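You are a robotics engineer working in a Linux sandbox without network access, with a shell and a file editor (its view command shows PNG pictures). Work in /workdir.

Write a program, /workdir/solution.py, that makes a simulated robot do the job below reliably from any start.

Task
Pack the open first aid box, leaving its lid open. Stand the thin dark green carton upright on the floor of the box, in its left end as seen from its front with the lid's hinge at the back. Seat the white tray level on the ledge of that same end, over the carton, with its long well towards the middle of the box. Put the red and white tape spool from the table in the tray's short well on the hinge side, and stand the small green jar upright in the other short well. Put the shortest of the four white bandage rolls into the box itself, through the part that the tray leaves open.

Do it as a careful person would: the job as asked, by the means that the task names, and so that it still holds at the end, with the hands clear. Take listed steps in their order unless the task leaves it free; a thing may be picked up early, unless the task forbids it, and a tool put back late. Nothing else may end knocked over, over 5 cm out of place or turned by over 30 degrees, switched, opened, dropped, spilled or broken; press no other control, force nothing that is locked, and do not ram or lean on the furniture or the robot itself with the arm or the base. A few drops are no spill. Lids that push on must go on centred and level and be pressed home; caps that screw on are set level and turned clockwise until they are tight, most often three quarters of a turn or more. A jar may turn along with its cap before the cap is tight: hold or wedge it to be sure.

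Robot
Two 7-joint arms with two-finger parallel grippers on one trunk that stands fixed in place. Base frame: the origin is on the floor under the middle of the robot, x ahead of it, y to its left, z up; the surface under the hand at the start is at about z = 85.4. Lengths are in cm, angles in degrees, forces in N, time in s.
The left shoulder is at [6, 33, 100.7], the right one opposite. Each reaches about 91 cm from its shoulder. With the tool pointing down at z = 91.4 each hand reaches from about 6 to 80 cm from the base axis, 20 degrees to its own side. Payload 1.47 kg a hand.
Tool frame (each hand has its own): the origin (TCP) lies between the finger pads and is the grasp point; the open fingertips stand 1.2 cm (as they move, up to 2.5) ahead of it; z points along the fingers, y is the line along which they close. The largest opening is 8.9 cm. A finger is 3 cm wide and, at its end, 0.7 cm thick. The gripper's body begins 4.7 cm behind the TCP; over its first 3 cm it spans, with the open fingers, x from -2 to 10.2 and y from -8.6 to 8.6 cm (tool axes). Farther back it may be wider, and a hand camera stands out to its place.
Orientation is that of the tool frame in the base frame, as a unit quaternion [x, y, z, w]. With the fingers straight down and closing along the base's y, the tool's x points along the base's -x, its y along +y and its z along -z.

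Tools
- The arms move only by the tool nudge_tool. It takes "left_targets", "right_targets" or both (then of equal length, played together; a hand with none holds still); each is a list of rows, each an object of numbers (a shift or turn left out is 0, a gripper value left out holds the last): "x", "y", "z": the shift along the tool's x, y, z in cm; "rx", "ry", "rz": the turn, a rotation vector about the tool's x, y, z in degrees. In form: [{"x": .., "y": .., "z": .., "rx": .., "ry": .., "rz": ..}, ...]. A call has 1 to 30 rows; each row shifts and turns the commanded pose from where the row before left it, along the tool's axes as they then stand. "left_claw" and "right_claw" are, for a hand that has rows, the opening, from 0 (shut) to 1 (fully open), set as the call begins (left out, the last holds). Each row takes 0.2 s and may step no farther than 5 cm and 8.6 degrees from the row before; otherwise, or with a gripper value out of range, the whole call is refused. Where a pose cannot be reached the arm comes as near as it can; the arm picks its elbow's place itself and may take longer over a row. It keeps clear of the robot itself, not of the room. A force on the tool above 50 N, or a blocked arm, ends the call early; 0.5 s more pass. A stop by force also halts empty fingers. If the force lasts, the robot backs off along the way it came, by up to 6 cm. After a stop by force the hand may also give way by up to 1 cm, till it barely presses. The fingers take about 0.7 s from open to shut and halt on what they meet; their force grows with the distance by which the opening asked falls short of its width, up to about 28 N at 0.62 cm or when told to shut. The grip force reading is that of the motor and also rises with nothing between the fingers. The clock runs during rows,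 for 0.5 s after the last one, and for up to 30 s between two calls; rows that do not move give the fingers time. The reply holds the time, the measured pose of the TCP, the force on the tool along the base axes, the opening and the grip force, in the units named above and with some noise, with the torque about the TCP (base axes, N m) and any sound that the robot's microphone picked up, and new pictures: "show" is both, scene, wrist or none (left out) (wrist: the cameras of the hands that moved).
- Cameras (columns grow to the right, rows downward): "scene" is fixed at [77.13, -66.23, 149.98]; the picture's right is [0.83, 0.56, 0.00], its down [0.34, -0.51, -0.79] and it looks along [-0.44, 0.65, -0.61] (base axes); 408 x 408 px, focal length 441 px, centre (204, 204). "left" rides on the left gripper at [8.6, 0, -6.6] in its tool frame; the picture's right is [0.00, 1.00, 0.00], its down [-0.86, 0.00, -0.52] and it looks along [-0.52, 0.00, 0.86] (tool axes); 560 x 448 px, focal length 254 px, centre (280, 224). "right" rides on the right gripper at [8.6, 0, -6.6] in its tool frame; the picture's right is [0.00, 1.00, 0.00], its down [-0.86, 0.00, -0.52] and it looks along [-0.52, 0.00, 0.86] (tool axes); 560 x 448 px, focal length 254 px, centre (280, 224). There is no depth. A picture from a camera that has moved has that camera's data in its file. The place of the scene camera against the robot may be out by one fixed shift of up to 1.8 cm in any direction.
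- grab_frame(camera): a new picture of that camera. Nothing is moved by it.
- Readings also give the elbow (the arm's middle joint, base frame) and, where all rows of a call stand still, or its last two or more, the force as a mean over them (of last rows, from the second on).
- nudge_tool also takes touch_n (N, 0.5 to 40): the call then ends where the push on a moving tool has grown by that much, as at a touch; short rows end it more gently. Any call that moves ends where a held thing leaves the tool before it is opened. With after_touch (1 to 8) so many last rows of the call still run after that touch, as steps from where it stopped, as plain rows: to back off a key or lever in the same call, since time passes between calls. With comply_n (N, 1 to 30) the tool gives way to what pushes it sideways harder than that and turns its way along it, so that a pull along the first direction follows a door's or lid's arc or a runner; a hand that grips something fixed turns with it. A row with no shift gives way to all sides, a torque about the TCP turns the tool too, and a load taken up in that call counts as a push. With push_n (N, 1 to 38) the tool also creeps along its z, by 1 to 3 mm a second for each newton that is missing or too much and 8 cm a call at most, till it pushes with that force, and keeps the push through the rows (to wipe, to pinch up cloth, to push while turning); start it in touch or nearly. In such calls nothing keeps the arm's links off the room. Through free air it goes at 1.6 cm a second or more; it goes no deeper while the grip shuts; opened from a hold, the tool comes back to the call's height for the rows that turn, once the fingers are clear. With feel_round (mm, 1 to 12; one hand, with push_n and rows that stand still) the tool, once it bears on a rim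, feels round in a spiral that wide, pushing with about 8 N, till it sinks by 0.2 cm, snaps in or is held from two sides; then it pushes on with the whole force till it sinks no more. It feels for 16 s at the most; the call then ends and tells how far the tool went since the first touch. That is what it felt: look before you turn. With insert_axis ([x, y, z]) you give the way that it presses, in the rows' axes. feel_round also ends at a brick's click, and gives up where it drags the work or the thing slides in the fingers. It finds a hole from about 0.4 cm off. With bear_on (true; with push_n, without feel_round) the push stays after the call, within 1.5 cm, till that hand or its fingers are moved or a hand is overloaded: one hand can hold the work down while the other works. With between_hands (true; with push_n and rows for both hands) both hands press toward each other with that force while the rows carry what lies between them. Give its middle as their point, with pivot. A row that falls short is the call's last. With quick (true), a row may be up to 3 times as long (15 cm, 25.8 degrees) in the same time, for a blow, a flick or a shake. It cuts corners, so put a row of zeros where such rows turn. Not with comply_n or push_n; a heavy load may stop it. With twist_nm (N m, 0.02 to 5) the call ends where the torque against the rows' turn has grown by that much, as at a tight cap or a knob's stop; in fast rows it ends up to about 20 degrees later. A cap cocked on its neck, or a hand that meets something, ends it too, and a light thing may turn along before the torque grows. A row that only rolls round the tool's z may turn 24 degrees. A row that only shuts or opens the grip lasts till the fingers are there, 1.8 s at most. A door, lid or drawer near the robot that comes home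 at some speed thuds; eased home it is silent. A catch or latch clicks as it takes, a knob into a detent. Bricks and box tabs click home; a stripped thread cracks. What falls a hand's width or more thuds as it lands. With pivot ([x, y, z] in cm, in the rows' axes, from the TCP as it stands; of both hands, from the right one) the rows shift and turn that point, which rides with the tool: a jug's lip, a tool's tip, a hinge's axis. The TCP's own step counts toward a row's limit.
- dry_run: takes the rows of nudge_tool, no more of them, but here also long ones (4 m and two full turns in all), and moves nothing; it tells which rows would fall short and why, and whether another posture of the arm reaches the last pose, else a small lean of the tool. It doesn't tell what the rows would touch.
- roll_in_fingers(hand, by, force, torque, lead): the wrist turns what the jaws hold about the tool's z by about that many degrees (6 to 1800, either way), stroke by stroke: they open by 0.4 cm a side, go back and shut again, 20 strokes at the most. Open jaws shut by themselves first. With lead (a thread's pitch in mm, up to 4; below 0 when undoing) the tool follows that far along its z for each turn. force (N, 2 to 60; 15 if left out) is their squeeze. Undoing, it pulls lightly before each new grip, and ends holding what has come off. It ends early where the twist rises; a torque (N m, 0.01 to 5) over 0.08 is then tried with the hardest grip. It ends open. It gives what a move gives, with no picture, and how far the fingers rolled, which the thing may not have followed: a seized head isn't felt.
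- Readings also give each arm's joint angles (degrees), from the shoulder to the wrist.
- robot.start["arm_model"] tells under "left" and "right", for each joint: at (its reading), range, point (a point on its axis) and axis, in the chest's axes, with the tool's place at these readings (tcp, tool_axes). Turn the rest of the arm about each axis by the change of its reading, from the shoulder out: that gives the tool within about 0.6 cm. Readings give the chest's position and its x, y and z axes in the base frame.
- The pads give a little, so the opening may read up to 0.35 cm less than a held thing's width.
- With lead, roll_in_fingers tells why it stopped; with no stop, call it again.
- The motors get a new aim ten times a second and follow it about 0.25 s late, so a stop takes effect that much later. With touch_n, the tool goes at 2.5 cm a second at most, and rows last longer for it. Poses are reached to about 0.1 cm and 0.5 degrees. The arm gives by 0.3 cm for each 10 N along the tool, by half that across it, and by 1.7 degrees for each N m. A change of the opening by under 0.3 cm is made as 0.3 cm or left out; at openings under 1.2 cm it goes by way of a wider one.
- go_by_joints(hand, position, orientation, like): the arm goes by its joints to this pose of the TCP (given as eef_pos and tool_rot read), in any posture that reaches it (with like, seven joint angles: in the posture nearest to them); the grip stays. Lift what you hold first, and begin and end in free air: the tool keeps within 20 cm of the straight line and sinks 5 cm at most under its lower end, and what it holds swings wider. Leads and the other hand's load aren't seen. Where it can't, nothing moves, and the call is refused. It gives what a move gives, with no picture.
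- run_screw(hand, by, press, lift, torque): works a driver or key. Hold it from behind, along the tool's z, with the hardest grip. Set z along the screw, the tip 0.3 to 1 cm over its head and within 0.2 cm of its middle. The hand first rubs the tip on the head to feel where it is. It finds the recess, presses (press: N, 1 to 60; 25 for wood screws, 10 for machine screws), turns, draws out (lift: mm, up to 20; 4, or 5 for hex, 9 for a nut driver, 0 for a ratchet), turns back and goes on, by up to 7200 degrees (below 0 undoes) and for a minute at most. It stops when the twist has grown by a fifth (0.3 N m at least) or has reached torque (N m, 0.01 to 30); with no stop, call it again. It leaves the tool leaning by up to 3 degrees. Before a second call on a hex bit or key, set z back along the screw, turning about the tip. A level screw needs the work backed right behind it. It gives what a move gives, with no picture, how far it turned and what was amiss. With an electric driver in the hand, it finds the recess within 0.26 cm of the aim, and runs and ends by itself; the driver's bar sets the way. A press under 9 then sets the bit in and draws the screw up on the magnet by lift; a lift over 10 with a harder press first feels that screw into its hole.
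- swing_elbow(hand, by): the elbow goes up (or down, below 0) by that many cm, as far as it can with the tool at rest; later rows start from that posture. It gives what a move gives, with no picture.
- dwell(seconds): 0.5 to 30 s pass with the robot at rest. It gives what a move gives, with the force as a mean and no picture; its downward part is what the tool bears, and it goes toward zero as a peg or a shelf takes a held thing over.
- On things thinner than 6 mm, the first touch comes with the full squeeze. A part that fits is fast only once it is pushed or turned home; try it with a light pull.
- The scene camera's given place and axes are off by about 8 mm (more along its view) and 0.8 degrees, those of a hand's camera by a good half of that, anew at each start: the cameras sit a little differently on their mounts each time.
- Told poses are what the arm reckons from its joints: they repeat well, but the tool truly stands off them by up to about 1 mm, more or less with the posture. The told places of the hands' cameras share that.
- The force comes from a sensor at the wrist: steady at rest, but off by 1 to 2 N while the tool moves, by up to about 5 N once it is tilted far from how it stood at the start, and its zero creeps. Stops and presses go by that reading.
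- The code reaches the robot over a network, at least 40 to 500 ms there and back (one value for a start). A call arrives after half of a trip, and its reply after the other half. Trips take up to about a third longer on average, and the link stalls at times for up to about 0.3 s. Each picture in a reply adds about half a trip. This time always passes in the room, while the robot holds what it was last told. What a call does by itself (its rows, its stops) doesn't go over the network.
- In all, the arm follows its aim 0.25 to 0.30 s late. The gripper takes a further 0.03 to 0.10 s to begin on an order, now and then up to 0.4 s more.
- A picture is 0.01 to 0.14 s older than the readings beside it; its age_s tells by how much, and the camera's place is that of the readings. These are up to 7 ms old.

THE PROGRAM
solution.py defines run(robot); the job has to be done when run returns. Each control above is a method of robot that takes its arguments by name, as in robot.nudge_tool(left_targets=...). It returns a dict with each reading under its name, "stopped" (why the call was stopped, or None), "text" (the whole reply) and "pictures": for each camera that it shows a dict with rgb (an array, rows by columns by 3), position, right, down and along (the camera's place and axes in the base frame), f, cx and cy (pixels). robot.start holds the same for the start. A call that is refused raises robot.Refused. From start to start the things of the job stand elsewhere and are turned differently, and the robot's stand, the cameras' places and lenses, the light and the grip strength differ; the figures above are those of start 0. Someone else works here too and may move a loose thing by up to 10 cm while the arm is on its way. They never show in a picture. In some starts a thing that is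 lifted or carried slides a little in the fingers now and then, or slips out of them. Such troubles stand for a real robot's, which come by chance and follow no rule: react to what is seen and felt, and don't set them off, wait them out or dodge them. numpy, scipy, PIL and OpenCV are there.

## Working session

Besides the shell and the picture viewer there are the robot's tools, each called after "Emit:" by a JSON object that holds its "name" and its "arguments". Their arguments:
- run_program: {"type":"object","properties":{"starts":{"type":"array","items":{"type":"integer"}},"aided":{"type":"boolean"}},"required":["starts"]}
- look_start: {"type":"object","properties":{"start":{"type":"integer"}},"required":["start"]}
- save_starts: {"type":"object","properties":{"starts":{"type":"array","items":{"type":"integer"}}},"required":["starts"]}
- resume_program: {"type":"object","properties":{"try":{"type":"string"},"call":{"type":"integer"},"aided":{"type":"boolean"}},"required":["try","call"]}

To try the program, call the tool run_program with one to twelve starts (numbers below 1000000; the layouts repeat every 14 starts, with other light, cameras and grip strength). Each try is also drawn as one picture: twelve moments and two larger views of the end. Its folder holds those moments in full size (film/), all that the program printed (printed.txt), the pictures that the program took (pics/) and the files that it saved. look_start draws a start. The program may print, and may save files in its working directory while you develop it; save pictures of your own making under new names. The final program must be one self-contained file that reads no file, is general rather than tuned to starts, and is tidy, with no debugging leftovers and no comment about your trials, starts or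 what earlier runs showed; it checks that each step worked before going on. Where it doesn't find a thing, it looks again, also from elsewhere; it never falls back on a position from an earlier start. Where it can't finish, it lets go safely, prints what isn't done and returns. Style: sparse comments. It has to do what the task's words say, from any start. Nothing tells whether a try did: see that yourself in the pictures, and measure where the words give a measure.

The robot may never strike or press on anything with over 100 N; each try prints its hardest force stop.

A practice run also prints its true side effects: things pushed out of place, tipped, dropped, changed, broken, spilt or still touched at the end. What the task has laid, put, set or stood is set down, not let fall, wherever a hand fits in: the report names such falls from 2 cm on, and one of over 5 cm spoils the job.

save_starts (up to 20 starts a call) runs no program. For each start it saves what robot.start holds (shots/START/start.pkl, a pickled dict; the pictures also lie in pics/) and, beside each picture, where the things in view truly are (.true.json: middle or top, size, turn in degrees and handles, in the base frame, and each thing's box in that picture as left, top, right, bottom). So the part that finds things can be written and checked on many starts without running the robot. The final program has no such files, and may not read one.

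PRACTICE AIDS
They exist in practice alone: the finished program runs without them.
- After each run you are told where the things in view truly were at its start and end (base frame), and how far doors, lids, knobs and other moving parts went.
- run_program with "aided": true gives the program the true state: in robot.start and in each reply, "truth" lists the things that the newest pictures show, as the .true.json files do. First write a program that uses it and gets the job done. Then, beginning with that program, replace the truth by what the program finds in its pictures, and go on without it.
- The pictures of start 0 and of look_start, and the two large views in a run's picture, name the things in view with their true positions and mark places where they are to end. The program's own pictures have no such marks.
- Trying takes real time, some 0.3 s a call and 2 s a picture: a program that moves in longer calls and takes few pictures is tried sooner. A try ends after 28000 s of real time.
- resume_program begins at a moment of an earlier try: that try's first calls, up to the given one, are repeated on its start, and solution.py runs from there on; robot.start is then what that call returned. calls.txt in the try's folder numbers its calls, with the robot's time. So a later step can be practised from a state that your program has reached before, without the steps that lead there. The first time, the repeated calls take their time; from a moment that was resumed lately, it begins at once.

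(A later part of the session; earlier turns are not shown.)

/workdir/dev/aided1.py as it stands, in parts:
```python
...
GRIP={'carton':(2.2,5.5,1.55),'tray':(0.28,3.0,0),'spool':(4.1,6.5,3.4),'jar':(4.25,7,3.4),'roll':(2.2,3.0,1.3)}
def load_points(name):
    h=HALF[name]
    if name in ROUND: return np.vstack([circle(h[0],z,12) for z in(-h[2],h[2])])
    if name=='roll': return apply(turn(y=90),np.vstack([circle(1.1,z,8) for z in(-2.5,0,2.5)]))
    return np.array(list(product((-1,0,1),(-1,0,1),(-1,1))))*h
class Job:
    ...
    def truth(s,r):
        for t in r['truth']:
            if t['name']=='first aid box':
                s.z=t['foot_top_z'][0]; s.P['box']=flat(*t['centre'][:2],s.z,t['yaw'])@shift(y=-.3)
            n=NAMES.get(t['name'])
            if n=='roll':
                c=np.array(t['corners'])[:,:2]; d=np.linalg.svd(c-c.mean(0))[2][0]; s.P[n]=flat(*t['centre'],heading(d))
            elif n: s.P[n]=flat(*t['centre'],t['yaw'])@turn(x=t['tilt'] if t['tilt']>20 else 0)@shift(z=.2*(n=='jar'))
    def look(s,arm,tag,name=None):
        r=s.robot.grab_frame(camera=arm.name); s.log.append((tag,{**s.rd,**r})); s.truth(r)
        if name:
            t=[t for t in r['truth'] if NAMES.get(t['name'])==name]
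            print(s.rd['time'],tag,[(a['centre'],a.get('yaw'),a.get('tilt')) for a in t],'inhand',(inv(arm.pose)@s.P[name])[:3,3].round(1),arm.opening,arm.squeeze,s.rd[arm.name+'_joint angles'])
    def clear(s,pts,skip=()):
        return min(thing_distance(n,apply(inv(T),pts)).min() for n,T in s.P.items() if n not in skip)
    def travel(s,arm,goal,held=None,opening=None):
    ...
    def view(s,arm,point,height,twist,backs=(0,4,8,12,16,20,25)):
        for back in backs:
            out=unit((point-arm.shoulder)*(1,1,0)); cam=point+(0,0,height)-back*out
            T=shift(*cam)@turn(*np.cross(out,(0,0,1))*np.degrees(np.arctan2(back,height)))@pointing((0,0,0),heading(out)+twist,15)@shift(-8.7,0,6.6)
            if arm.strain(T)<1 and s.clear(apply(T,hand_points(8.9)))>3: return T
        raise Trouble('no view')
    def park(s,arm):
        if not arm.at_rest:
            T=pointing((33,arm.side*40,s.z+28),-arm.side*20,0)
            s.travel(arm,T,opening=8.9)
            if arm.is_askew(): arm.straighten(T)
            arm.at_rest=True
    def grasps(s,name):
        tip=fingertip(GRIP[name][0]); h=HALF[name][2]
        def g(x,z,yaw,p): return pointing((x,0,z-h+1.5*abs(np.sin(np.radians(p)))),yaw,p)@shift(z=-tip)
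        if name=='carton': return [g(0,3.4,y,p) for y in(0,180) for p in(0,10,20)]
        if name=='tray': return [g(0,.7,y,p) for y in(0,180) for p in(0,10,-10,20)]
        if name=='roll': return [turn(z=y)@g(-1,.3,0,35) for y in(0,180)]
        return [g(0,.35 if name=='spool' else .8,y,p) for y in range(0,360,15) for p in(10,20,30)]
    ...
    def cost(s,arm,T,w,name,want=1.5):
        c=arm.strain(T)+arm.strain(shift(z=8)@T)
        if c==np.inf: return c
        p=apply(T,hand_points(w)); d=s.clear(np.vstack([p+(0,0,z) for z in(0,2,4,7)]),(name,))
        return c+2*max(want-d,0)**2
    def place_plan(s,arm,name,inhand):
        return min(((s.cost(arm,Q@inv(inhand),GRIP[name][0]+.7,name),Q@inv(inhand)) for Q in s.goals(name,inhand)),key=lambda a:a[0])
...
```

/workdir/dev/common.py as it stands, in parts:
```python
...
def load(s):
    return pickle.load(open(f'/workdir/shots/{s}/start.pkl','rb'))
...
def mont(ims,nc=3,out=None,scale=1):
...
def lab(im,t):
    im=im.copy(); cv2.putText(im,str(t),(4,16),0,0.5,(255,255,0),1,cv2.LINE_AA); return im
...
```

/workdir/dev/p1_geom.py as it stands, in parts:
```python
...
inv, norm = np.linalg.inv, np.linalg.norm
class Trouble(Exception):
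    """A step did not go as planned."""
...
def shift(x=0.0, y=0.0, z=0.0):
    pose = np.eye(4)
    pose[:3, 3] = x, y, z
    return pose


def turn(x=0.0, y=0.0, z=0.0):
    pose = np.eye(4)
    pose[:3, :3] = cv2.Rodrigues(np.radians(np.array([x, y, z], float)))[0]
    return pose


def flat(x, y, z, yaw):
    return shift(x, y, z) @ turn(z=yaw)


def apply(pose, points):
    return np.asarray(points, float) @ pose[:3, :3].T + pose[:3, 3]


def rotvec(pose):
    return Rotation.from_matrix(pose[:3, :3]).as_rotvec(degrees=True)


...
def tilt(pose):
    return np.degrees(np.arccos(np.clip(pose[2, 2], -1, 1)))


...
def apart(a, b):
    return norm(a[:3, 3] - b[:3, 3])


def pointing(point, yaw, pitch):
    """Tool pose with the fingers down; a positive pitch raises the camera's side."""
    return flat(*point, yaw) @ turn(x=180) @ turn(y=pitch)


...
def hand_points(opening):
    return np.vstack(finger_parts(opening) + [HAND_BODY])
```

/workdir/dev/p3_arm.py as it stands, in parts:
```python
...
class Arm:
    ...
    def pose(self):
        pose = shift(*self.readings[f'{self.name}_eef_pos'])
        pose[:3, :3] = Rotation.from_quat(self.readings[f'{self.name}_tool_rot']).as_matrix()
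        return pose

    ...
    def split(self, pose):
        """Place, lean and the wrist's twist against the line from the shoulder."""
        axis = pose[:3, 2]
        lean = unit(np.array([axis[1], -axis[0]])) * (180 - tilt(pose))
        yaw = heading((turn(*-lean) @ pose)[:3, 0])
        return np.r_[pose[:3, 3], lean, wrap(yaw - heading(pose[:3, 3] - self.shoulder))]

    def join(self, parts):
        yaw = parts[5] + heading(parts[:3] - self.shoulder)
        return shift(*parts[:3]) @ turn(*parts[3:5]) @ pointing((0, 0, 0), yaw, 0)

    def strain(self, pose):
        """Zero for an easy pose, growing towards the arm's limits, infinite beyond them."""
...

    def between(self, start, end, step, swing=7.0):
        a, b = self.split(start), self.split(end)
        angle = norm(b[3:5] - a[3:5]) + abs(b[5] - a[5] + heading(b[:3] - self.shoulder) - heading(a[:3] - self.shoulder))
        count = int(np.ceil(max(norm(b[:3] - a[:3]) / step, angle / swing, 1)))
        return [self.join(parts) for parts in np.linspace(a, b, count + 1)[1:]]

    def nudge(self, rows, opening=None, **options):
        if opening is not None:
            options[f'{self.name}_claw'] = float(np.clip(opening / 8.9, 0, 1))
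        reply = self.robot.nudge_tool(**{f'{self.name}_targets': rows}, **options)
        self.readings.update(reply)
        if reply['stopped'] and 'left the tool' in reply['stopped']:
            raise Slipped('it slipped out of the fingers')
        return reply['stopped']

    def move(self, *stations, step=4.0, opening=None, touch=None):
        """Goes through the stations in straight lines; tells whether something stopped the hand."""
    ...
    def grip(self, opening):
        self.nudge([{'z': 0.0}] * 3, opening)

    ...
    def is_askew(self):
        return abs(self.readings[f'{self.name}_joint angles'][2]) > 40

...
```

```bash
cd /workdir; cat dev/aided1.py; cat dev/common.py
```

```text
import pickle
NAMES={'dark green carton':'carton','white tray':'tray','tape spool':'spool','green balm jar':'jar','short bandage roll':'roll','light blue carton':'blue carton'}
GRIP={'carton':(2.2,5.5,1.55),'tray':(0.28,3.0,0),'spool':(4.1,6.5,3.4),'jar':(4.25,7,3.4),'roll':(2.2,3.0,1.3)}
def load_points(name):
    h=HALF[name]
    if name in ROUND: return np.vstack([circle(h[0],z,12) for z in(-h[2],h[2])])
    if name=='roll': return apply(turn(y=90),np.vstack([circle(1.1,z,8) for z in(-2.5,0,2.5)]))
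    return np.array(list(product((-1,0,1),(-1,0,1),(-1,1))))*h
class Job:
    def __init__(s,robot):
        s.robot=robot; s.rd=dict(robot.start); s.arms=[Arm(robot,n,s.rd) for n in('left','right')]
        s.P={}; s.log=[('start',dict(robot.start))]; s.truth(robot.start)
        s.P['blue carton']=s.P['box']@flat(2.25,2.45,3.6,1)
    def truth(s,r):
        for t in r['truth']:
            if t['name']=='first aid box':
                s.z=t['foot_top_z'][0]; s.P['box']=flat(*t['centre'][:2],s.z,t['yaw'])@shift(y=-.3)
            n=NAMES.get(t['name'])
            if n=='roll':
                c=np.array(t['corners'])[:,:2]; d=np.linalg.svd(c-c.mean(0))[2][0]; s.P[n]=flat(*t['centre'],heading(d))
            elif n: s.P[n]=flat(*t['centre'],t['yaw'])@turn(x=t['tilt'] if t['tilt']>20 else 0)@shift(z=.2*(n=='jar'))
    def look(s,arm,tag,name=None):
        r=s.robot.grab_frame(camera=arm.name); s.log.append((tag,{**s.rd,**r})); s.truth(r)
        if name:
            t=[t for t in r['truth'] if NAMES.get(t['name'])==name]
            print(s.rd['time'],tag,[(a['centre'],a.get('yaw'),a.get('tilt')) for a in t],'inhand',(inv(arm.pose)@s.P[name])[:3,3].round(1),arm.opening,arm.squeeze,s.rd[arm.name+'_joint angles'])
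    def clear(s,pts,skip=()):
        return min(thing_distance(n,apply(inv(T),pts)).min() for n,T in s.P.items() if n not in skip)
    def travel(s,arm,goal,held=None,opening=None):
        pts=hand_points(max(arm.opening,opening or 0)); start=arm.pose
        if held: pts=np.vstack([pts,apply(s.inhand,load_points(held))])
        best=None
        for up in (0,4,8,12,16,20,25):
            for front in (0,8):
                h=max(start[2,3],goal[2,3])+up
                st=[shift(z=h-T[2,3])@T for T in(start,goal)]
                if front: st.insert(1,shift(x=-front)@arm.join((arm.split(st[0])+arm.split(st[1]))/2))
                path=[T for a,b in zip(st,st[1:]) for T in arm.between(a,b,2,10)]
                if max(map(arm.strain,path))==np.inf and best: continue
                c=s.clear(np.vstack([apply(T,pts) for T in path]),(held,))
                sc=min(c,2)-.01*(up+front)
                if not best or sc>best[0]: best=sc,st
            if best[0]>1.6: break
        if best[0]<1: print('tight path',best[0])
        if arm.move(*best[1],goal,step=3 if held else 4,opening=opening): raise Trouble('blocked')
        if not arm.is_at(goal): print('short',s.rd['text']); raise Trouble('short')
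    def view(s,arm,point,height,twist,backs=(0,4,8,12,16,20,25)):
        for back in backs:
            out=unit((point-arm.shoulder)*(1,1,0)); cam=point+(0,0,height)-back*out
            T=shift(*cam)@turn(*np.cross(out,(0,0,1))*np.degrees(np.arctan2(back,height)))@pointing((0,0,0),heading(out)+twist,15)@shift(-8.7,0,6.6)
            if arm.strain(T)<1 and s.clear(apply(T,hand_points(8.9)))>3: return T
        raise Trouble('no view')
    def park(s,arm):
        if not arm.at_rest:
            T=pointing((33,arm.side*40,s.z+28),-arm.side*20,0)
            s.travel(arm,T,opening=8.9)
            if arm.is_askew(): arm.straighten(T)
            arm.at_rest=True
    def grasps(s,name):
        tip=fingertip(GRIP[name][0]); h=HALF[name][2]
        def g(x,z,yaw,p): return pointing((x,0,z-h+1.5*abs(np.sin(np.radians(p)))),yaw,p)@shift(z=-tip)
        if name=='carton': return [g(0,3.4,y,p) for y in(0,180) for p in(0,10,20)]
        if name=='tray': return [g(0,.7,y,p) for y in(0,180) for p in(0,10,-10,20)]
        if name=='roll': return [turn(z=y)@g(-1,.3,0,35) for y in(0,180)]
        return [g(0,.35 if name=='spool' else .8,y,p) for y in range(0,360,15) for p in(10,20,30)]
    def goals(s,name,inhand):
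        B=s.P['box']; G=inv(inhand); yaw=heading(np.cross(G[:3,1],(0,0,-1)))
        if name=='carton': return [B@flat(-6.3,v,FLOOR+3.1,y-yaw) for y in(0,20,-20,40) for v in(0,)]
        if name=='tray': return [B@TRAY_SEAT@shift(.15)]
        if name=='roll': return [B@flat(u,v,.3+1.13+.92,y)@turn(y=20)@turn(z=-yaw) for u in(7.7,8.1,8.5) for v in(-2.8,-3.3) for y in(-40,-46,-52)]
        return [s.P['tray']@flat(*WELLS[name],TRAY_FLOOR+HALF[name][2],90-yaw)]
    def cost(s,arm,T,w,name,want=1.5):
        c=arm.strain(T)+arm.strain(shift(z=8)@T)
        if c==np.inf: return c
        p=apply(T,hand_points(w)); d=s.clear(np.vstack([p+(0,0,z) for z in(0,2,4,7)]),(name,))
        return c+2*max(want-d,0)**2
    def place_plan(s,arm,name,inhand):
        return min(((s.cost(arm,Q@inv(inhand),GRIP[name][0]+.7,name),Q@inv(inhand)) for Q in s.goals(name,inhand)),key=lambda a:a[0])
    def pack(s,name):
        arm=s.arms[0 if name in('carton','tray') else 1]
        for a in s.arms:
            if a is not arm: s.park(a)
        s.travel(arm,s.view(arm,s.P[name][:3,3],28 if name=='roll' else 23,0),opening=8.9); s.look(arm,name+' above',name)
        if tilt(s.P[name])>20: print('TOPPLED',name); return
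        c,G=min(((s.cost(arm,s.P[name]@G,GRIP[name][1],name)+s.place_plan(arm,name,inv(G))[0]+(180-tilt(G))/100+abs(arm.split(s.P[name]@G)[5])/500,G) for G in s.grasps(name)),key=lambda a:a[0])
        print('plan',name,c,arm.split(s.P[name]@G).round())
        before=s.P[name]
        s.travel(arm,shift(z=7)@s.P[name]@G,opening=GRIP[name][1]); s.look(arm,name+' pre',name)
        if apart(before,s.P[name])>1: raise Trouble('MOVED')
        T=s.P[name]@G
        if arm.move(T,step=1,touch=6): print('touch on way down',arm.pose[2,3]-T[2,3])
        s.look(arm,name+' down',name)
        if apart(before,s.P[name])>1: arm.move(shift(z=7)@T); raise Trouble('MOVED')
        arm.grip(GRIP[name][2]); s.inhand=inv(G)
        c,T=s.place_plan(arm,name,s.inhand)
        low=apply(T@s.inhand,load_points(name))[:,2].min()
        H=shift(z=s.z+RIM+3-low)@T
        s.travel(arm,H,name); s.look(arm,name+' hover',name)
        T=s.place_plan(arm,name,s.inhand)[1]
        if not arm.move(shift(z=.8)@T,step=1,touch=4):
            s.look(arm,name+' low',name)
            arm.move(shift(z=-.5)@T,step=.15,touch=2.5)
        print('depth',arm.pose[2,3]-T[2,3])
        arm.grip(GRIP[name][0]+.7+(name=='tray'))
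        arm.move(shift(z=2)@H,step=2); s.look(arm,name+' after',name)
    def run(s):
        L,R=s.arms
        for arm in (L,R):
            T=pointing((33,arm.side*40,s.z+30),-arm.side*20,0)
            if not arm.straighten(T): print('refused'); arm.move(T)
        for arm in (R,L):
            for tw,backs in ((-70,(0,4,8,12,16,20,25)),(0,(8,12,16)),(70,(0,4,8,12,16,20,25))):
                s.travel(arm,s.view(arm,apply(s.P['box'],(0,0,10)),25,-arm.side*tw,backs)); s.look(arm,'cal')
            if arm is R: s.park(arm)
        for name in GRIP:
            for i in range(3):
                try: s.pack(name); break
                except Trouble as e: print('TROUBLE',name,e,s.rd['time'],s.rd['left_eef_pos'],s.rd['right_eef_pos'],s.rd['stopped'])
        s.travel(R,s.view(R,apply(s.P['box'],(0,0,10)),25,0),opening=8.9); s.look(R,'end')
def run(robot):
    j=Job(robot)
    try: j.run()
    finally: pickle.dump(j.log,open('log.pkl','wb')); print(' '*2000)
import pickle, json, numpy as np, cv2, glob, os
def load(s):
    return pickle.load(open(f'/workdir/shots/{s}/start.pkl','rb'))
def truth(s):
    T={}
    for c in ('scene','left','right'):
        for t in json.load(open(f'/workdir/shots/{s}/pics/000_{c}.true.json'))['things']:
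            T.setdefault(t['name'],t)
    return T
def save(p,rgb): cv2.imwrite(p,np.ascontiguousarray(rgb[...,::-1]) if rgb.ndim==3 else rgb)
def mont(ims,nc=3,out=None,scale=1):
    h=max(i.shape[0] for i in ims); w=max(i.shape[1] for i in ims)
    nr=(len(ims)+nc-1)//nc
    M=np.zeros((nr*h,nc*w,3),np.uint8)
    for k,i in enumerate(ims):
        if i.ndim==2: i=np.dstack([i]*3)
        M[k//nc*h:k//nc*h+i.shape[0],k%nc*w:k%nc*w+i.shape[1]]=i
    if scale!=1: M=cv2.resize(M,None,fx=scale,fy=scale,interpolation=cv2.INTER_AREA if scale<1 else cv2.INTER_CUBIC)
    if out: save(out,M)
    return M
def rd(p): return cv2.imread(p)[...,::-1].copy()
def lab(im,t):
    im=im.copy(); cv2.putText(im,str(t),(4,16),0,0.5,(255,255,0),1,cv2.LINE_AA); return im
def rundir(n): return glob.glob(f'/workdir/runs/{int(n):03d}_*')[0]
def pic(run,k,cam=None):
    f=sorted(glob.glob(rundir(run)+f'/pics/{k:03d}_{cam or "*"}.png'))[0]
    d=json.load(open(f[:-4]+'.json')); d={a:np.array(b) if isinstance(b,list) else b for a,b in d.items()}
    d['rgb']=rd(f); d['name']=os.path.basename(f)[4:-4]; return d
def proj(p,X):
    q=(X-p['position'])@np.c_[p['right'],p['down'],p['along']]
    return q[...,:2]/q[...,2:]*p['f']+[p['cx']-.5,p['cy']-.5]
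def rect(p,c,yaw,z,w,h,k=30,grid=True):
    u,v=np.meshgrid((np.arange(w*k)+.5)/k-w/2,h/2-(np.arange(h*k)+.5)/k)
    a=np.radians(yaw)
    X=np.dstack([c[0]+u*np.cos(a)-v*np.sin(a),c[1]+u*np.sin(a)+v*np.cos(a),u*0+z])
    im=cv2.remap(p['rgb'],proj(p,X).astype('f4'),None,cv2.INTER_CUBIC)
    if grid: im[::k,::k]=(255,0,0); im[h*k//2,::3]=(0,255,0); im[::3,w*k//2]=(0,255,0)
    return im
```

View /workdir/start0/pics/000_scene.png

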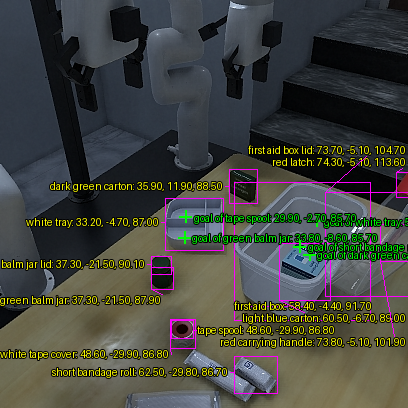

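```bash
cd /workdir/dev; cat mp.py; ls ../runs/006_start2 ../runs/006_start2/pics | head -100; python3 -c "
import pickle
L=pickle.load(open('../runs/006_start2/log.pkl','rb'))
print([t for t,_ in L])
for t in L[0][1]['truth']: print(t)
"; cat learn.py
```

```text
import sys
from common import *
run=glob.glob(f'/workdir/runs/{int(sys.argv[1]):03d}_*')[0]
fs=sorted(glob.glob(run+'/pics/*.png'))
sel=sys.argv[2]
if ':' in sel:
    a,b=sel.split(':'); fs=[f for f in fs if int(a)<=int(os.path.basename(f)[:3])<=int(b)]
else:
    k=[int(i) for i in sel.split(',')]; fs=[f for f in fs if int(os.path.basename(f)[:3]) in k]
nc=int(sys.argv[3]) if len(sys.argv)>3 else 3
sc=float(sys.argv[4]) if len(sys.argv)>4 else 1
mont([lab(rd(f),os.path.basename(f)) for f in fs],nc,'/workdir/dev/v/a.png',sc)
../runs/006_start2:
calls.txt
film
film.png
log.pkl
pics
printed.txt
solution.py

../runs/006_start2/pics:
000_left.json
000_left.png
000_right.json
000_right.png
000_scene.json
000_scene.png
005_right.json
005_right.png
008_right.json
008_right.png
010_right.json
010_right.png
014_left.json
014_left.png
017_left.json
017_left.png
019_left.json
019_left.png
022_left.json
022_left.png
024_left.json
024_left.png
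027_left.json
027_left.png
031_left.json
031_left.png
034_left.json
034_left.png
039_left.json
039_left.png
041_left.json
041_left.png
044_left.json
044_left.png
046_left.json
046_left.png
051_left.json
051_left.png
053_left.json
053_left.png
058_left.json
058_left.png
064_right.json
064_right.png
066_right.json
066_right.png
069_right.json
069_right.png
073_right.json
073_right.png
075_right.json
075_right.png
080_right.json
080_right.png
082_right.json
082_right.png
085_right.json
085_right.png
087_right.json
087_right.png
091_right.json
091_right.png
093_right.json
093_right.png
098_right.json
098_right.png
100_right.json
100_right.png
105_right.json
105_right.png
110_right.json
110_right.png
['start', 'cal', 'cal', 'cal', 'cal', 'cal', 'cal', 'carton above', 'carton pre', 'carton down', 'carton hover', 'carton low', 'carton after', 'tray above', 'tray pre', 'tray down', 'tray hover', 'tray low', 'tray after', 'spool above', 'spool pre', 'spool down', 'spool hover', 'spool low', 'spool after', 'jar above', 'jar pre', 'jar down', 'jar hover', 'jar low', 'jar after', 'roll above', 'roll above', 'roll above']
{'name': 'dark green carton', 'centre': [44.6, 21.8, 88.5], 'size': [2.2, 6.6, 6.2], 'yaw': 4.0, 'tilt': 0, 'foot_top_z': [85.4, 91.6]}
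{'name': 'left end of the first aid box', 'top': [62.4, 9.3, 85.7], 'size': [9.8, 11.6], 'yaw': -94.0}
{'name': 'white tray', 'centre': [33.5, 4.3, 87.0], 'size': [12.7, 14.8, 3.1], 'yaw': -3.0, 'tilt': 0, 'foot_top_z': [85.4, 88.5]}
{'name': 'first aid box ledge', 'top': [62.4, 9.4, 94.6], 'size': [12.6, 14.8], 'yaw': -94.0}
{'name': 'tape spool', 'centre': [51.8, -22.2, 86.8], 'size': [3.7, 3.7, 2.7], 'yaw': -74.0, 'tilt': 0, 'foot_top_z': [85.4, 88.1]}
{'name': "tray's back well", 'top': [32.1, 7.9, 85.7], 'size': [7.4, 6.2], 'yaw': -3.0}
{'name': 'green balm jar', 'centre': [40.8, -13.5, 87.9], 'size': [4.3, 4.3, 5.0], 'yaw': -94.0, 'tilt': 0, 'foot_top_z': [85.4, 90.4]}
{'name': "tray's front well", 'top': [31.7, 0.9, 85.7], 'size': [7.4, 6.2], 'yaw': -3.0}
{'name': 'short bandage roll', 'centre': [65.8, -22.4, 86.7], 'corners': [[68.1, -21.1, 86.4], [63.9, -20.7, 86.4], [63.7, -23.2, 86.8], [67.8, -23.7, 86.8]], 'top_z': 87.8}
{'name': 'first aid box', 'centre': [62.3, 3.1, 91.7], 'size': [27.5, 18.2, 12.6], 'yaw': -94.0, 'tilt': 0, 'foot_top_z': [85.4, 98.0]}
{'name': 'balm jar lid', 'centre': [40.8, -13.5, 90.1], 'size': [3.6, 3.6, 1.3], 'yaw': -94.0, 'tilt': 0, 'foot_top_z': [89.5, 90.8]}
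from common import *
from scipy.optimize import least_squares
from scipy.spatial.transform import Rotation as Ro
np.set_printoptions(precision=3,suppress=True,linewidth=200)
def quarter(a,b,r,e):
    t=np.radians(np.linspace(0,90,9))
    v=np.r_[np.linspace(.25,b-r,9)[:-1],b-r+r*np.sin(t),np.full(16,b)]
    u=np.r_[np.full(8,a),a-r+r*np.cos(t),np.linspace(a-r,.25,17)[1:]]
    return np.c_[u-e*(v/b)**2*np.minimum(u/(a-r),1),v]
def ring(a,b,r,e,z):
    q=quarter(a,b,r,e); o=np.r_[q,q[::-1]*[-1,1],-q,q[::-1]*[1,-1]]
    t=np.roll(o,-1,0)-np.roll(o,1,0)
    return np.c_[o,np.full(len(o),z)],np.c_[t/np.linalg.norm(t,axis=1,keepdims=True),np.zeros(len(o))]
def tray(a,b,r,e,z,c):
    q=quarter(a+c,b,r,e); o=np.r_[q[::-1]*[-1,1],-q]+[c,0]; t=np.gradient(o,axis=0)
    v=np.linspace(-b+.3,b-.3,25); o=np.r_[o,np.c_[v*0+c,v]]; t=np.r_[t,np.c_[v*0,v*0+1]]
    return np.c_[o,np.full(len(o),z)],np.c_[t/np.linalg.norm(t,axis=1,keepdims=True),np.zeros(len(o))]
def cam(p,x):
    R=np.c_[p['right'],p['down'],p['along']]
    return p['position']+R@x[:3],R@Ro.from_rotvec(x[3:6],degrees=True).as_matrix()
def pr(p,x,X):
    o,R=cam(p,x); q=(X-o)@R
    return q[:,:2]/np.maximum(q[:,2:],.5)*p['f']+[p['cx']-.5,p['cy']-.5]
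def Rz(a): return Ro.from_euler('z',a,degrees=True).as_matrix()
P=[pic(2,k,'left') for k in (0,3,4,6,7,9,10,12,13,15,16,18)]+[pic(2,k,'right') for k in (0,2,22,27,28)]
for p in P:
    f=p['rgb'].astype('f4'); p['ch']=[f.mean(2),f[...,2]-.7*f[...,0]]
    p['free']=cv2.erode((f.max(2)>55).astype('u1'),np.ones((9,9),'u1'))
names=['rim_out','rim_in','ledge_out','ledge_in','floor_out','floor_in','tray_out','tray_in','tray_floor']
chan=[1,0,0,0,0,0,1,0,0]; pol=[1,-1,1,-1,1,-1,1,-1,1]
x=np.r_[0.04,.06,-.27,.16,-.25,.34, .1,.1,.2,.16,-.1,.13, 56.9,-6.77,84.8,-95, 31.1,-7.6,36,
 13.7,8.3,3.4,.8,12.0, 12.9,7.6,2.8,.8,12.55, 12.7,7.4,2.8,.8,9.25, 12.15,6.8,2.4,.8,9.25, 11.8,6.5,2.2,.8,.7, 11.2,5.9,2,.8,.3,
 6.3,7.4,2.8,.8,3.1,6.35, 6.1,7.2,2.6,.8,3.1,6.15, 5.85,6.9,2.4,.8,.3,6.0]
def models(x):
    B=(x[12:15],Rz(x[15])); T=(np.r_[x[16:18],x[14]],Rz(x[18]))
    return [(ring(*x[19+5*i:24+5*i]),B) for i in range(6)]+[(tray(*x[49+6*i:55+6*i]),T) for i in range(3)]
def cx(p,x): return x[:6] if p['name']=='left' else x[6:12]
x0=x.copy()
for reach in (5,4,3,2,2):
    O=[]
    for p in P:
        for m,((X,T),(o,R)) in enumerate(models(x)):
            W=X@R.T+o; uv=pr(p,cx(p,x),W); t=pr(p,cx(p,x),W+.01*T@R.T)-uv; t/=np.linalg.norm(t,axis=1,keepdims=True)
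            n=np.c_[t[:,1],-t[:,0]]
            c=(cam(p,cx(p,x))[0]-o)@R
            ok=(uv>6).all(1)&(uv<[553,441]).all(1)
            if 2<=m<6:
                k=X+(c-X)*((12.55-X[:,2:])/(c[2]-X[:,2:])); ok&=(abs(k[:,0])<12.3)&(abs(k[:,1])<7.5)
            if m in(1,8): ok&=np.cross(T,c-X)[:,2]>1
            if m in(0,6): ok&=np.cross(T,c-X)[:,2]>-1
            s=np.arange(-reach-1,reach+1.01,.5)
            prof=np.mean([cv2.remap(p['ch'][chan[m]],(uv[:,None]+t[:,None]*w+n[:,None]*s[None,:,None]).astype('f4'),None,cv2.INTER_CUBIC) for w in(-1.5,0,1.5)],0)
            g=(prof[:,3:]-prof[:,:-3])*pol[m]; k=g[:,1:-1].argmax(1)+1; i=np.arange(len(g))
            a,b,c_=g[i,k-1],g[i,k],g[i,k+1]; ok&=(b>3)&(b>=a)&(b>=c_)
            d=s[k]+.75+.25*(a-c_)/np.minimum(a-2*b+c_,-1e-3)
            ij=np.clip(uv,0,[559,447]).astype(int); ok&=p['free'][ij[:,1],ij[:,0]]>0
            if ok.any(): O.append((p,m,np.nonzero(ok)[0],(uv+n*d[:,None])[ok],n[ok]))
    def res(x):
        M=models(x); W=[X@R.T+o for (X,T),(o,R) in M]
        return [((pr(p,cx(p,x),W[m][i])-h)*n).sum(1) for p,m,i,h,n in O]
    r=least_squares(lambda x:np.concatenate(res(x)+[(x-x0)*.3,[(x[14]-84.82)*10]*100]),x,loss='cauchy',f_scale=.5,max_nfev=15); x=r.x
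    print(reach,len(r.fun),np.median(abs(r.fun)))
print(x[:6],x[6:12],x[12:19])
rs=res(x)
for m,nm in enumerate(names):
    e=np.concatenate([r for r,o in zip(rs,O) if o[1]==m])
    print(nm,x[19+5*m:24+5*m] if m<6 else x[49+6*(m-6):55+6*(m-6)],len(e),np.median(abs(e)).round(2))
ims=[]
for p in P:
    e=np.concatenate([r for r,o in zip(rs,O) if o[0] is p]+[[0]]); print(p['name'],len(e),np.median(abs(e)).round(2),end='; ')
    im=cv2.resize(p['rgb'],None,fx=1.5,fy=1.5)
    for r,o in zip(rs,O):
        if o[0] is p:
            for h,n,e in zip(o[3],o[4],r): cv2.line(im,tuple(((h+.5)*1.5).astype(int)),tuple(((h+.5+n*e*5)*1.5).astype(int)),(255,0,0))
    ims.append(im)
mont([ims[i] for i in (2,5,7,16)],2,'v/a.png')
```

```bash
cd /workdir/dev; python3 -c "
import pickle
for s in (2,7):
  L=pickle.load(open(f'../runs/006_start{s}/log.pkl','rb'))
  for t,r in L: print(t,round(r['time']),r['left_eef_pos'],r['left_joint angles'],r['left_elbow'],'|',r['right_eef_pos'],r['right_joint angles'],r['right_elbow']) if t in('start','cal') or 'above' in t or 'low' in t else 0
print(L[0][1]['arm_model']['right'])
"; head -30 ../runs/006_start2/calls.txt | cut -c1-200
```

```text
start 0 [30.55, 9.65, 127.51] [37.7, -12.7, 4.4, 77.2, 1.1, 115.5, -137.6] [4.71, 33.49, 130.41] | [30.45, -9.96, 126.86] [43.7, -14.1, -0.3, 79.9, -0.1, 114.2, -136.6] [4.49, -34.4, 130.41]
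cal 9 [33.02, 40.01, 115.38] [-13.1, -35.3, -0.9, 117.4, -0.5, 97.7, -34.0] [-6.29, 30.2, 127.59] | [54.31, 5.79, 111.12] [12.9, 27.0, 47.4, 69.2, -38.2, 84.9, 95.0] [21.21, -25.6, 125.21]
cal 13 [33.02, 40.01, 115.37] [-13.1, -35.3, -0.9, 117.5, -0.5, 97.6, -34.0] [-6.29, 30.2, 127.59] | [52.12, -3.22, 110.2] [-15.9, -14.1, 44.8, 118.1, 17.3, 39.8, -12.2] [3.61, -28.49, 130.0]
cal 17 [33.02, 40.02, 115.38] [-13.1, -35.3, -0.9, 117.4, -0.5, 97.6, -34.0] [-6.29, 30.2, 127.59] | [61.33, -4.79, 111.54] [-11.8, 26.7, 47.2, 70.5, -4.5, 76.9, -73.4] [22.8, -32.61, 125.28]
cal 25 [54.86, -0.09, 111.42] [0.4, 20.2, 51.8, 78.5, -34.0, 81.8, 95.6] [19.1, 28.8, 127.09] | [33.04, -40.1, 113.45] [-47.5, -39.8, 19.5, 120.9, 12.5, 97.1, -50.7] [-2.81, -20.79, 126.4]
cal 29 [51.51, 8.65, 110.24] [-8.2, -19.3, 32.4, 123.9, 17.6, 40.6, -12.5] [1.01, 29.4, 129.79] | [33.04, -40.09, 113.45] [-47.5, -39.8, 19.5, 120.9, 12.5, 97.1, -50.7] [-2.81, -20.79, 126.4]
cal 33 [60.68, 11.03, 111.57] [-6.4, 14.4, 26.3, 81.1, 10.5, 74.3, -82.6] [18.0, 32.01, 127.9] | [33.04, -40.09, 113.45] [-47.5, -39.8, 19.5, 120.9, 12.5, 97.1, -50.7] [-2.81, -20.79, 126.4]
carton above 38 [38.15, 23.58, 102.82] [-17.1, -46.3, 25.6, 145.3, 23.6, 64.4, -20.4] [-10.51, 25.61, 124.37] | [33.04, -40.09, 113.45] [-47.5, -39.8, 19.5, 120.9, 12.5, 97.1, -50.7] [-2.81, -20.79, 126.4]
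carton low 56 [62.51, 9.43, 92.43] [-12.0, 39.0, 48.8, 82.6, -30.0, 71.7, -34.3] [27.5, 33.51, 121.3] | [33.04, -40.09, 113.45] [-47.4, -39.8, 19.5, 120.9, 12.5, 97.0, -50.7] [-2.81, -20.79, 126.4]
tray above 67 [28.81, 9.22, 101.26] [-9.6, -58.8, 39.8, 146.3, 42.1, 73.9, -36.6] [-16.1, 25.78, 119.29] | [33.04, -40.09, 113.45] [-47.4, -39.8, 19.5, 120.9, 12.5, 97.0, -50.7] [-2.81, -20.79, 126.4]
tray low 85 [62.39, 9.7, 98.82] [-123.5, -35.5, 125.6, 79.4, 38.9, 79.9, -93.6] [20.32, 19.1, 122.79] | [33.04, -40.1, 113.45] [-47.4, -39.8, 19.5, 120.9, 12.5, 97.0, -50.7] [-2.81, -20.79, 126.4]
spool above 101 [33.02, 40.0, 113.41] [-13.7, -36.3, -0.5, 121.3, -0.3, 95.1, -34.4] [-6.71, 30.0, 127.41] | [45.32, -23.79, 101.18] [-44.6, -39.9, 47.2, 136.3, 36.5, 62.2, -28.7] [-2.7, -19.01, 125.51]
spool low 116 [33.02, 40.0, 113.41] [-13.7, -36.3, -0.6, 121.3, -0.3, 95.1, -34.4] [-6.71, 30.0, 127.41] | [64.88, 10.77, 98.88] [-100.9, -60.5, 107.4, 65.9, 43.0, 60.5, 26.5] [15.88, -8.09, 113.79]
jar above 126 [33.02, 40.0, 113.41] [-13.6, -36.3, -0.6, 121.3, -0.4, 95.1, -34.4] [-6.71, 30.0, 127.41] | [34.75, -16.65, 102.49] [-19.0, -54.0, 35.4, 145.1, 35.3, 70.8, -30.3] [-13.0, -23.2, 121.4]
jar low 143 [33.02, 40.0, 113.41] [-13.6, -36.3, -0.6, 121.3, -0.4, 95.1, -34.4] [-6.71, 30.0, 127.41] | [57.94, 11.17, 99.33] [-89.0, -45.0, 115.4, 84.0, 23.8, 51.2, 35.5] [10.29, -10.61, 119.81]
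roll above 152 [33.03, 39.98, 113.4] [-13.6, -36.3, -0.5, 121.3, -0.3, 95.1, -34.4] [-6.71, 30.0, 127.41] | [59.14, -23.58, 105.93] [-81.0, -8.8, 86.5, 106.4, 11.5, 59.3, -7.8] [10.49, -28.09, 129.7]
roll above 164 [33.02, 40.01, 113.4] [-13.6, -36.3, -0.6, 121.3, -0.4, 95.1, -34.4] [-6.71, 30.0, 127.41] | [59.24, -23.67, 105.99] [-84.9, 0.0, 94.8, 106.2, 0.0, 58.7, -0.2] [11.2, -32.09, 129.99]
roll above 177 [33.03, 39.99, 113.4] [-13.6, -36.3, -0.6, 121.3, -0.4, 95.1, -34.4] [-6.71, 30.0, 127.41] | [59.26, -23.58, 106.11] [-93.6, -0.3, 103.5, 106.0, 0.2, 58.9, -0.3] [11.18, -31.9, 130.0]
start 0 [37.22, 12.04, 121.05] [50.7, -13.8, -13.4, 90.2, -3.2, 103.1, -143.0] [5.71, 35.3, 130.4] | [31.94, -22.64, 117.95] [68.0, -39.5, -25.2, 110.7, -16.3, 105.5, -136.4] [2.49, -47.69, 126.3]
cal 9 [33.0, 39.98, 114.21] [-13.1, -35.8, -0.9, 119.6, -0.4, 96.3, -34.2] [-6.5, 30.19, 127.51] | [50.47, -0.49, 110.58] [0.4, 20.3, 54.9, 78.0, -31.5, 91.1, 93.8] [19.01, -28.57, 127.1]
cal 14 [33.0, 39.99, 114.22] [-13.1, -35.8, -0.9, 119.6, -0.5, 96.3, -34.1] [-6.5, 30.19, 127.51] | [45.35, -10.42, 108.94] [2.1, -31.2, 23.6, 136.1, 21.7, 41.3, -16.3] [-5.21, -31.29, 128.19]
cal 18 [33.0, 40.0, 114.22] [-13.1, -35.7, -0.9, 119.6, -0.5, 96.3, -34.2] [-6.5, 30.19, 127.51] | [56.59, -11.32, 110.55] [4.3, 13.6, 14.9, 79.5, 11.4, 85.2, -81.7] [17.7, -30.79, 128.02]
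cal 27 [50.1, -8.2, 110.47] [21.2, 33.0, 48.2, 59.3, -39.3, 97.5, 92.3] [22.2, 22.5, 123.4] | [32.9, -39.86, 112.19] [-19.5, -37.4, 3.3, 124.1, 2.0, 93.3, -36.6] [-6.8, -28.21, 127.11]
cal 31 [46.15, 2.46, 108.93] [-4.4, -23.1, 36.9, 127.5, 23.8, 40.0, -17.1] [-1.3, 29.29, 129.3] | [32.89, -39.87, 112.18] [-19.5, -37.5, 3.3, 124.1, 2.0, 93.3, -36.6] [-6.8, -28.21, 127.11]
cal 36 [57.44, 1.74, 110.62] [2.6, 29.3, 36.2, 61.6, -2.5, 89.4, -72.8] [23.91, 29.09, 124.2] | [32.89, -39.88, 112.19] [-19.5, -37.5, 3.3, 124.1, 2.0, 93.3, -36.6] [-6.8, -28.21, 127.11]
carton above 40 [32.42, 16.74, 101.73] [-10.4, -55.5, 30.3, 149.1, 31.9, 70.1, -28.4] [-14.79, 26.5, 120.99] | [32.9, -39.87, 112.17] [-19.5, -37.5, 3.3, 124.1, 2.0, 93.3, -36.5] [-6.8, -28.21, 127.11]
carton low 60 [56.2, 1.61, 91.23] [4.4, 30.3, 34.8, 90.7, -18.4, 64.7, -32.5] [24.19, 28.6, 123.81] | [32.89, -39.85, 112.17] [-19.5, -37.4, 3.3, 124.1, 2.0, 93.3, -36.5] [-6.8, -28.21, 127.11]
tray above 71 [26.37, 7.7, 100.06] [10.6, -51.5, 32.0, 150.1, 32.0, 64.5, -27.3] [-14.3, 34.01, 122.4] | [32.88, -39.85, 112.17] [-19.5, -37.4, 3.3, 124.1, 2.0, 93.3, -36.5] [-6.8, -28.21, 127.11]
tray low 87 [56.19, 1.4, 97.41] [3.7, 28.5, 37.6, 83.5, -17.5, 73.9, -53.2] [23.4, 28.72, 124.51] | [32.89, -39.85, 112.17] [-19.5, -37.4, 3.3, 124.1, 2.0, 93.3, -36.5] [-6.8, -28.21, 127.11]
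{'at': [68.03, -39.49, -25.18, 110.66, -16.31, 105.45, -136.35], 'range': [[-175.0, 175.0], [-116.0, 118.0], [-175.0, 175.0], [-3.0, 181.0], [-175.0, 175.0], [-95.0, 178.0], [-175.0, 175.0]], 'point': [[6.0, -33.0, 0.0], [6.0, -33.0, 0.0], [-0.97, -50.28, 22.61], [2.47, -47.72, 25.63], [26.43, -27.88, 41.92], [26.43, -27.88, 41.92], [31.93, -22.64, 32.22]], 'axis': [[0.0, 0.0, 1.0], [-0.9274, 0.3741, 0.0], [-0.2379, -0.5898, 0.7717], [-0.7164, 0.6431, 0.2706], [0.6976, 0.6651, 0.2663], [-0.69, 0.7238, -0.0001], [-0.0001, -0.0002, -1.0]], 'slides': [False, False, False, False, False, False, False], 'tcp': [31.93, -22.64, 17.24], 'tool_axes': [[-1.0, 0.0003, 0.0001], [0.0003, 1.0, -0.0002], [-0.0001, -0.0002, -1.0]]}
1 2.8 s go_by_joints
2 5.5 s go_by_joints
3 9.3 s nudge_tool
4 9.4 s grab_frame
5 13.4 s nudge_tool
6 13.4 s grab_frame
7 17.4 s nudge_tool
8 17.5 s grab_frame
9 21.7 s nudge_tool
10 25.3 s nudge_tool
11 25.3 s grab_frame
12 29.4 s nudge_tool
13 29.4 s grab_frame
14 33.4 s nudge_tool
15 33.5 s grab_frame
16 38.1 s nudge_tool
17 38.1 s grab_frame
18 41.1 s nudge_tool
19 41.2 s grab_frame
20 44.0 s nudge_tool
21 44.0 s grab_frame
22 45.6 s nudge_tool
23 50.0 s nudge_tool
24 50.0 s grab_frame
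25 56.5 s nudge_tool
26 56.6 s grab_frame
27 59.2 s nudge_tool
28 60.5 s nudge_tool
29 63.1 s nudge_tool
30 63.1 s grab_frame
```

```bash
cd /workdir/dev; cat > ml.py <<'E'
import sys
from common import *
d=glob.glob(f'/workdir/runs/{int(sys.argv[1]):03d}_start{sys.argv[2]}')[0]
L=pickle.load(open(d+'/log.pkl','rb'))
keys=sys.argv[3].split(',')
nc=int(sys.argv[4]) if len(sys.argv)>4 else 3
sc=float(sys.argv[5]) if len(sys.argv)>5 else 1
mont([lab(p['rgb'],f'{i} {t}') for i,(t,r) in enumerate(L) if any(k in t or k==str(i) for k in keys) for p in r['pictures'].values()],nc,'v/a.png',sc)
E
python3 ml.py 6 2 cal,above 4 0.7
```

```text
(no output)
```

View /workdir/dev/v/a.png

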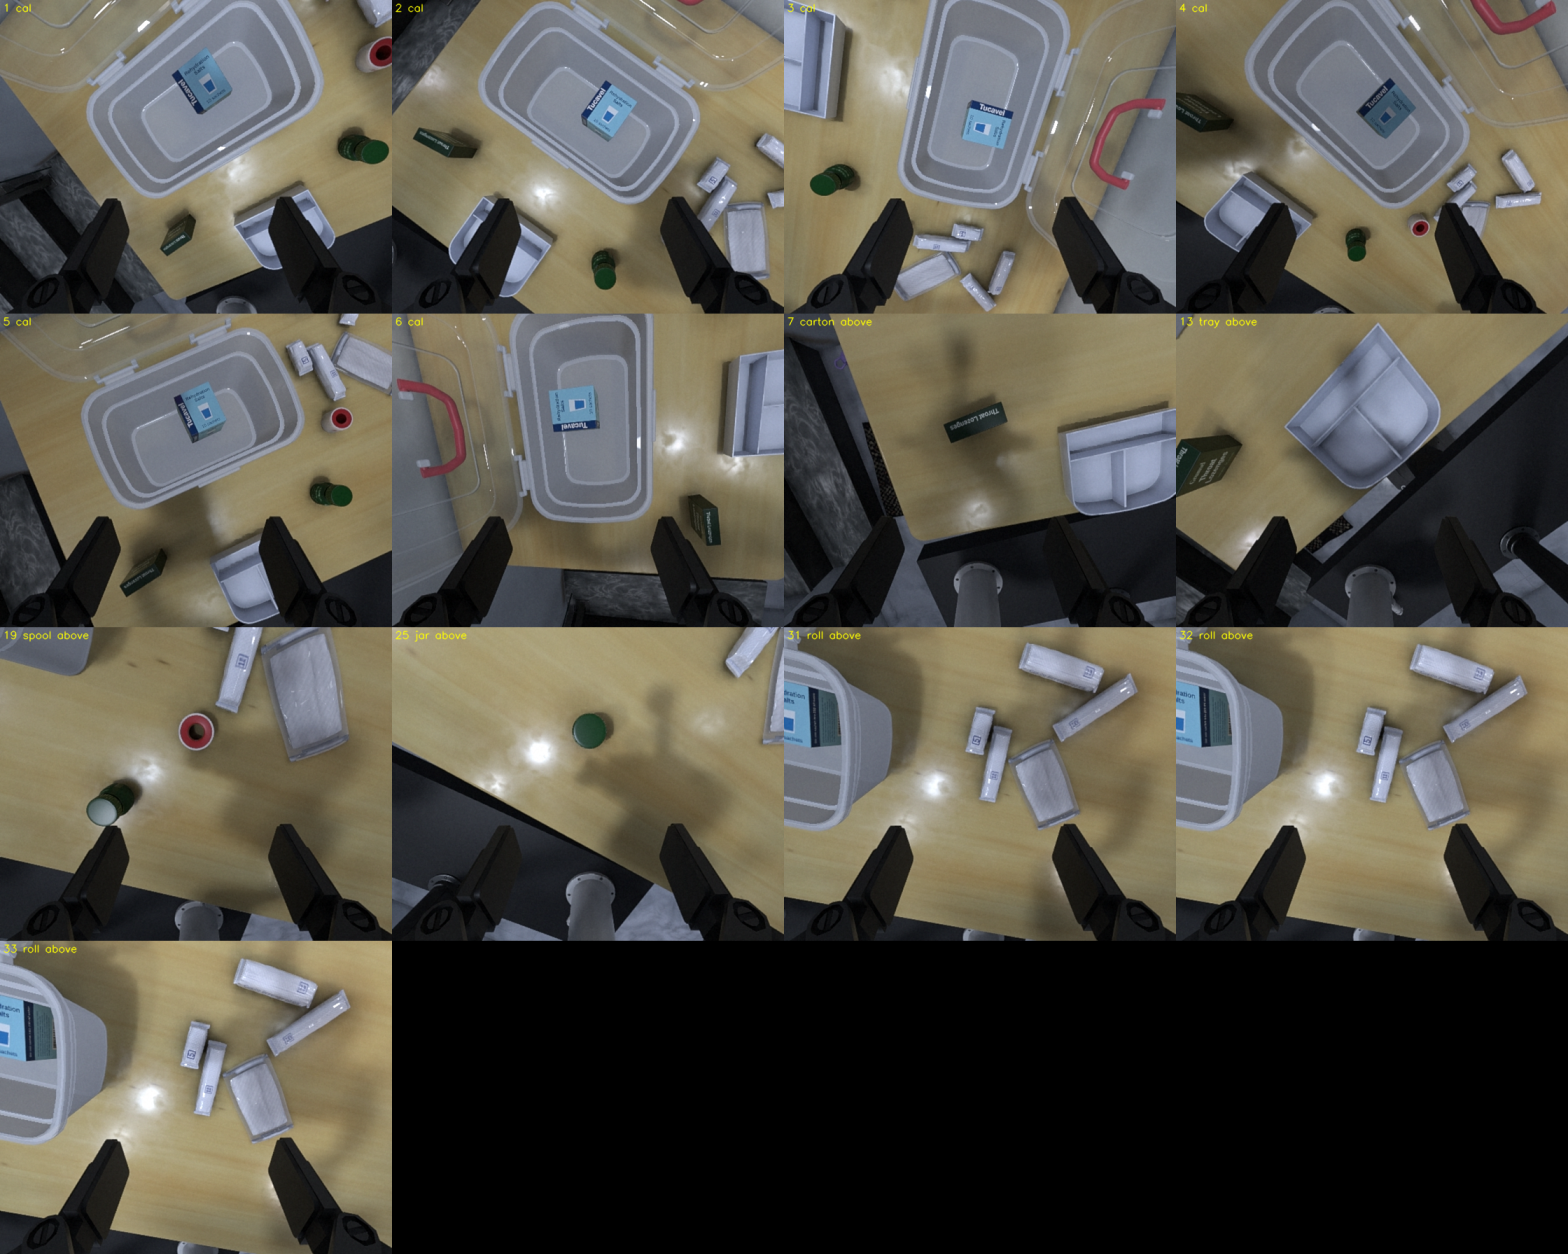

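```bash
cd /workdir/dev; python3 - <<'E'
s=open('p3_arm.py').read()
a=s.index("    def between("); b=s.index("    def nudge(")
s=s[:a]+'''    def between(self, start, end, step, swing=7.0):
        ends, count = (self.split(start), self.split(end)), 1
        while True:
            path = [self.join(parts) for parts in np.linspace(*ends, count + 1)]
            excess = max(max(apart(a, b) / step, norm(rotvec(inv(a) @ b)) / swing) for a, b in zip(path, path[1:]))
            excess = max(excess, abs(ends[1][5] - ends[0][5]) / count / 20)
            if excess <= 1 or count > 300:
                return path[1:]
            count = int(count * excess) + 1

'''+s[b:]
s=s.replace("> 40\n","> 65\n")
open('p3_arm.py','w').write(s)
s=open('aided1.py').read()
s=s.replace("flat(*t['centre'],t['yaw'])@turn(x=","flat(*t['centre'],t['yaw']+90*(n=='carton'))@turn(x=")
s=s.replace("return [turn(z=y)@g(-1,.3,0,35) for y in(0,180)]","return [turn(z=y)@g(-.5,.3,0,40) for y in(0,180)]")
s=s.replace("""return [B@flat(u,v,.3+1.13+.92,y)@turn(y=20)@turn(z=-yaw) for u in(7.7,8.1,8.5) for v in(-2.8,-3.3) for y in(-40,-46,-52)]""",
"""return [B@flat(u,v,.3+1.04+1.3,y)@turn(y=30)@turn(z=-yaw) for u in(8.2,8.6) for v,y in((-3.3,-46),(-2.2,-38),(-1.3,-32),(-.8,-22),(-.4,-12),(0,0),(.3,15))]""")
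s=s.replace("""print('depth',arm.pose[2,3]-T[2,3])""","""print('depth',arm.pose[2,3]-T[2,3],'clear',s.clear(apply(T,hand_points(GRIP[name][0]+.7)),(name,)),arm.split(T).round())""")
s=s.replace("""arm.grip(GRIP[name][2]); s.inhand=inv(G)""","""arm.grip(GRIP[name][2]); s.inhand=inv(G)
        if arm.squeeze<3 or abs(arm.opening-GRIP[name][0])>.8: arm.move(shift(z=8)@T,opening=GRIP[name][1]); raise Trouble('EMPTY')""")
s=s.replace("""            for tw,backs in ((-70""","""            s.travel(arm,pointing((45,arm.side*12,125),0,30)); s.look(arm,'survey')
            for tw,backs in ((-70""")
s=s.replace("(0,0,10)),25,-arm.side*tw","(0,0,10)),28,-arm.side*tw")
s=s.replace("if a is not arm: s.park(a)","if a is not arm or a.is_askew(): s.park(a)")
s=s.replace("if tilt(s.P[name])>20: print('TOPPLED',name); return","""if tilt(s.P[name])>20:
            print('TOPPLED',name)
            for tw in(-60,60): s.travel(arm,s.view(arm,s.P[name][:3,3],18,tw,(6,10,14,20))); s.look(arm,name+' toppled',name)
            return""")
s=s.replace("""s.rd['stopped'])
""","""s.rd['stopped']); [a.move(shift(z=max(0,s.z+20-a.pose[2,3]))@a.pose) for a in s.arms if not a.at_rest]
""")
open('aided1.py','w').write(s)
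E
cat p1_geom.py p3_arm.py aided1.py > ../solution.py; cd ..; cat > dev/t1.py <<'E'
import sys,time; sys.path.insert(0,'/workdir')
from solution import *
for st in (2,5,7,12):
    L=pickle.load(open(f'/workdir/runs/006_start{st}/log.pkl','rb'))
    class R: start=L[0][1]
    j=Job(R)
    for t,r in L: j.truth(r)
    arm=j.arms[1]; name='roll'
    for G in j.grasps(name):
        t0=time.time(); c,T=j.place_plan(arm,name,inv(G))
        print(st,j.cost(arm,j.P[name]@G,3,name),c,arm.split(T).round(),j.clear(apply(T,hand_points(2.9)),('roll',)).round(2),j.clear(apply(T@inv(G),load_points(name)),('roll',)).round(2),time.time()-t0)
    print([ (a.strain(pointing((45,a.side*12,125),0,30))) for a in j.arms])
E
OMP_NUM_THREADS=1 python3 dev/t1.py
```

```text
2 inf 3.2833968531628557 [  61.   -5.   91.  -10.    1. -121.] 0.59 0.48 0.010204076766967773
2 0.0 3.2833968531628557 [  61.   -5.   91.  -10.    1. -121.] 0.59 0.48 0.010262727737426758
[0.0, 0.0]
5 inf 2.363241306698498 [  62.  -13.   90.  -10.    1. -113.] 0.56 0.45 0.011493206024169922
5 0.0 2.363241306698498 [  62.  -13.   90.  -10.    1. -113.] 0.56 0.45 0.011452674865722656
[0.0, 0.0]
7 inf 2.3343673668911444 [  55.  -12.   90.  -10.    1. -119.] 0.66 0.53 0.00954294204711914
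7 0.0 2.3343673668911444 [  55.  -12.   90.  -10.    1. -119.] 0.66 0.53 0.009856224060058594
[0.0, 0.0]
12 inf 2.426167190712172 [  62.  -14.   89.  -10.    1. -115.] 0.56 0.45 0.011011600494384766
12 0.0 2.426167190712172 [  62.  -14.   89.  -10.    1. -115.] 0.56 0.45 0.01142263412475586
[0.0, 0.0]
```

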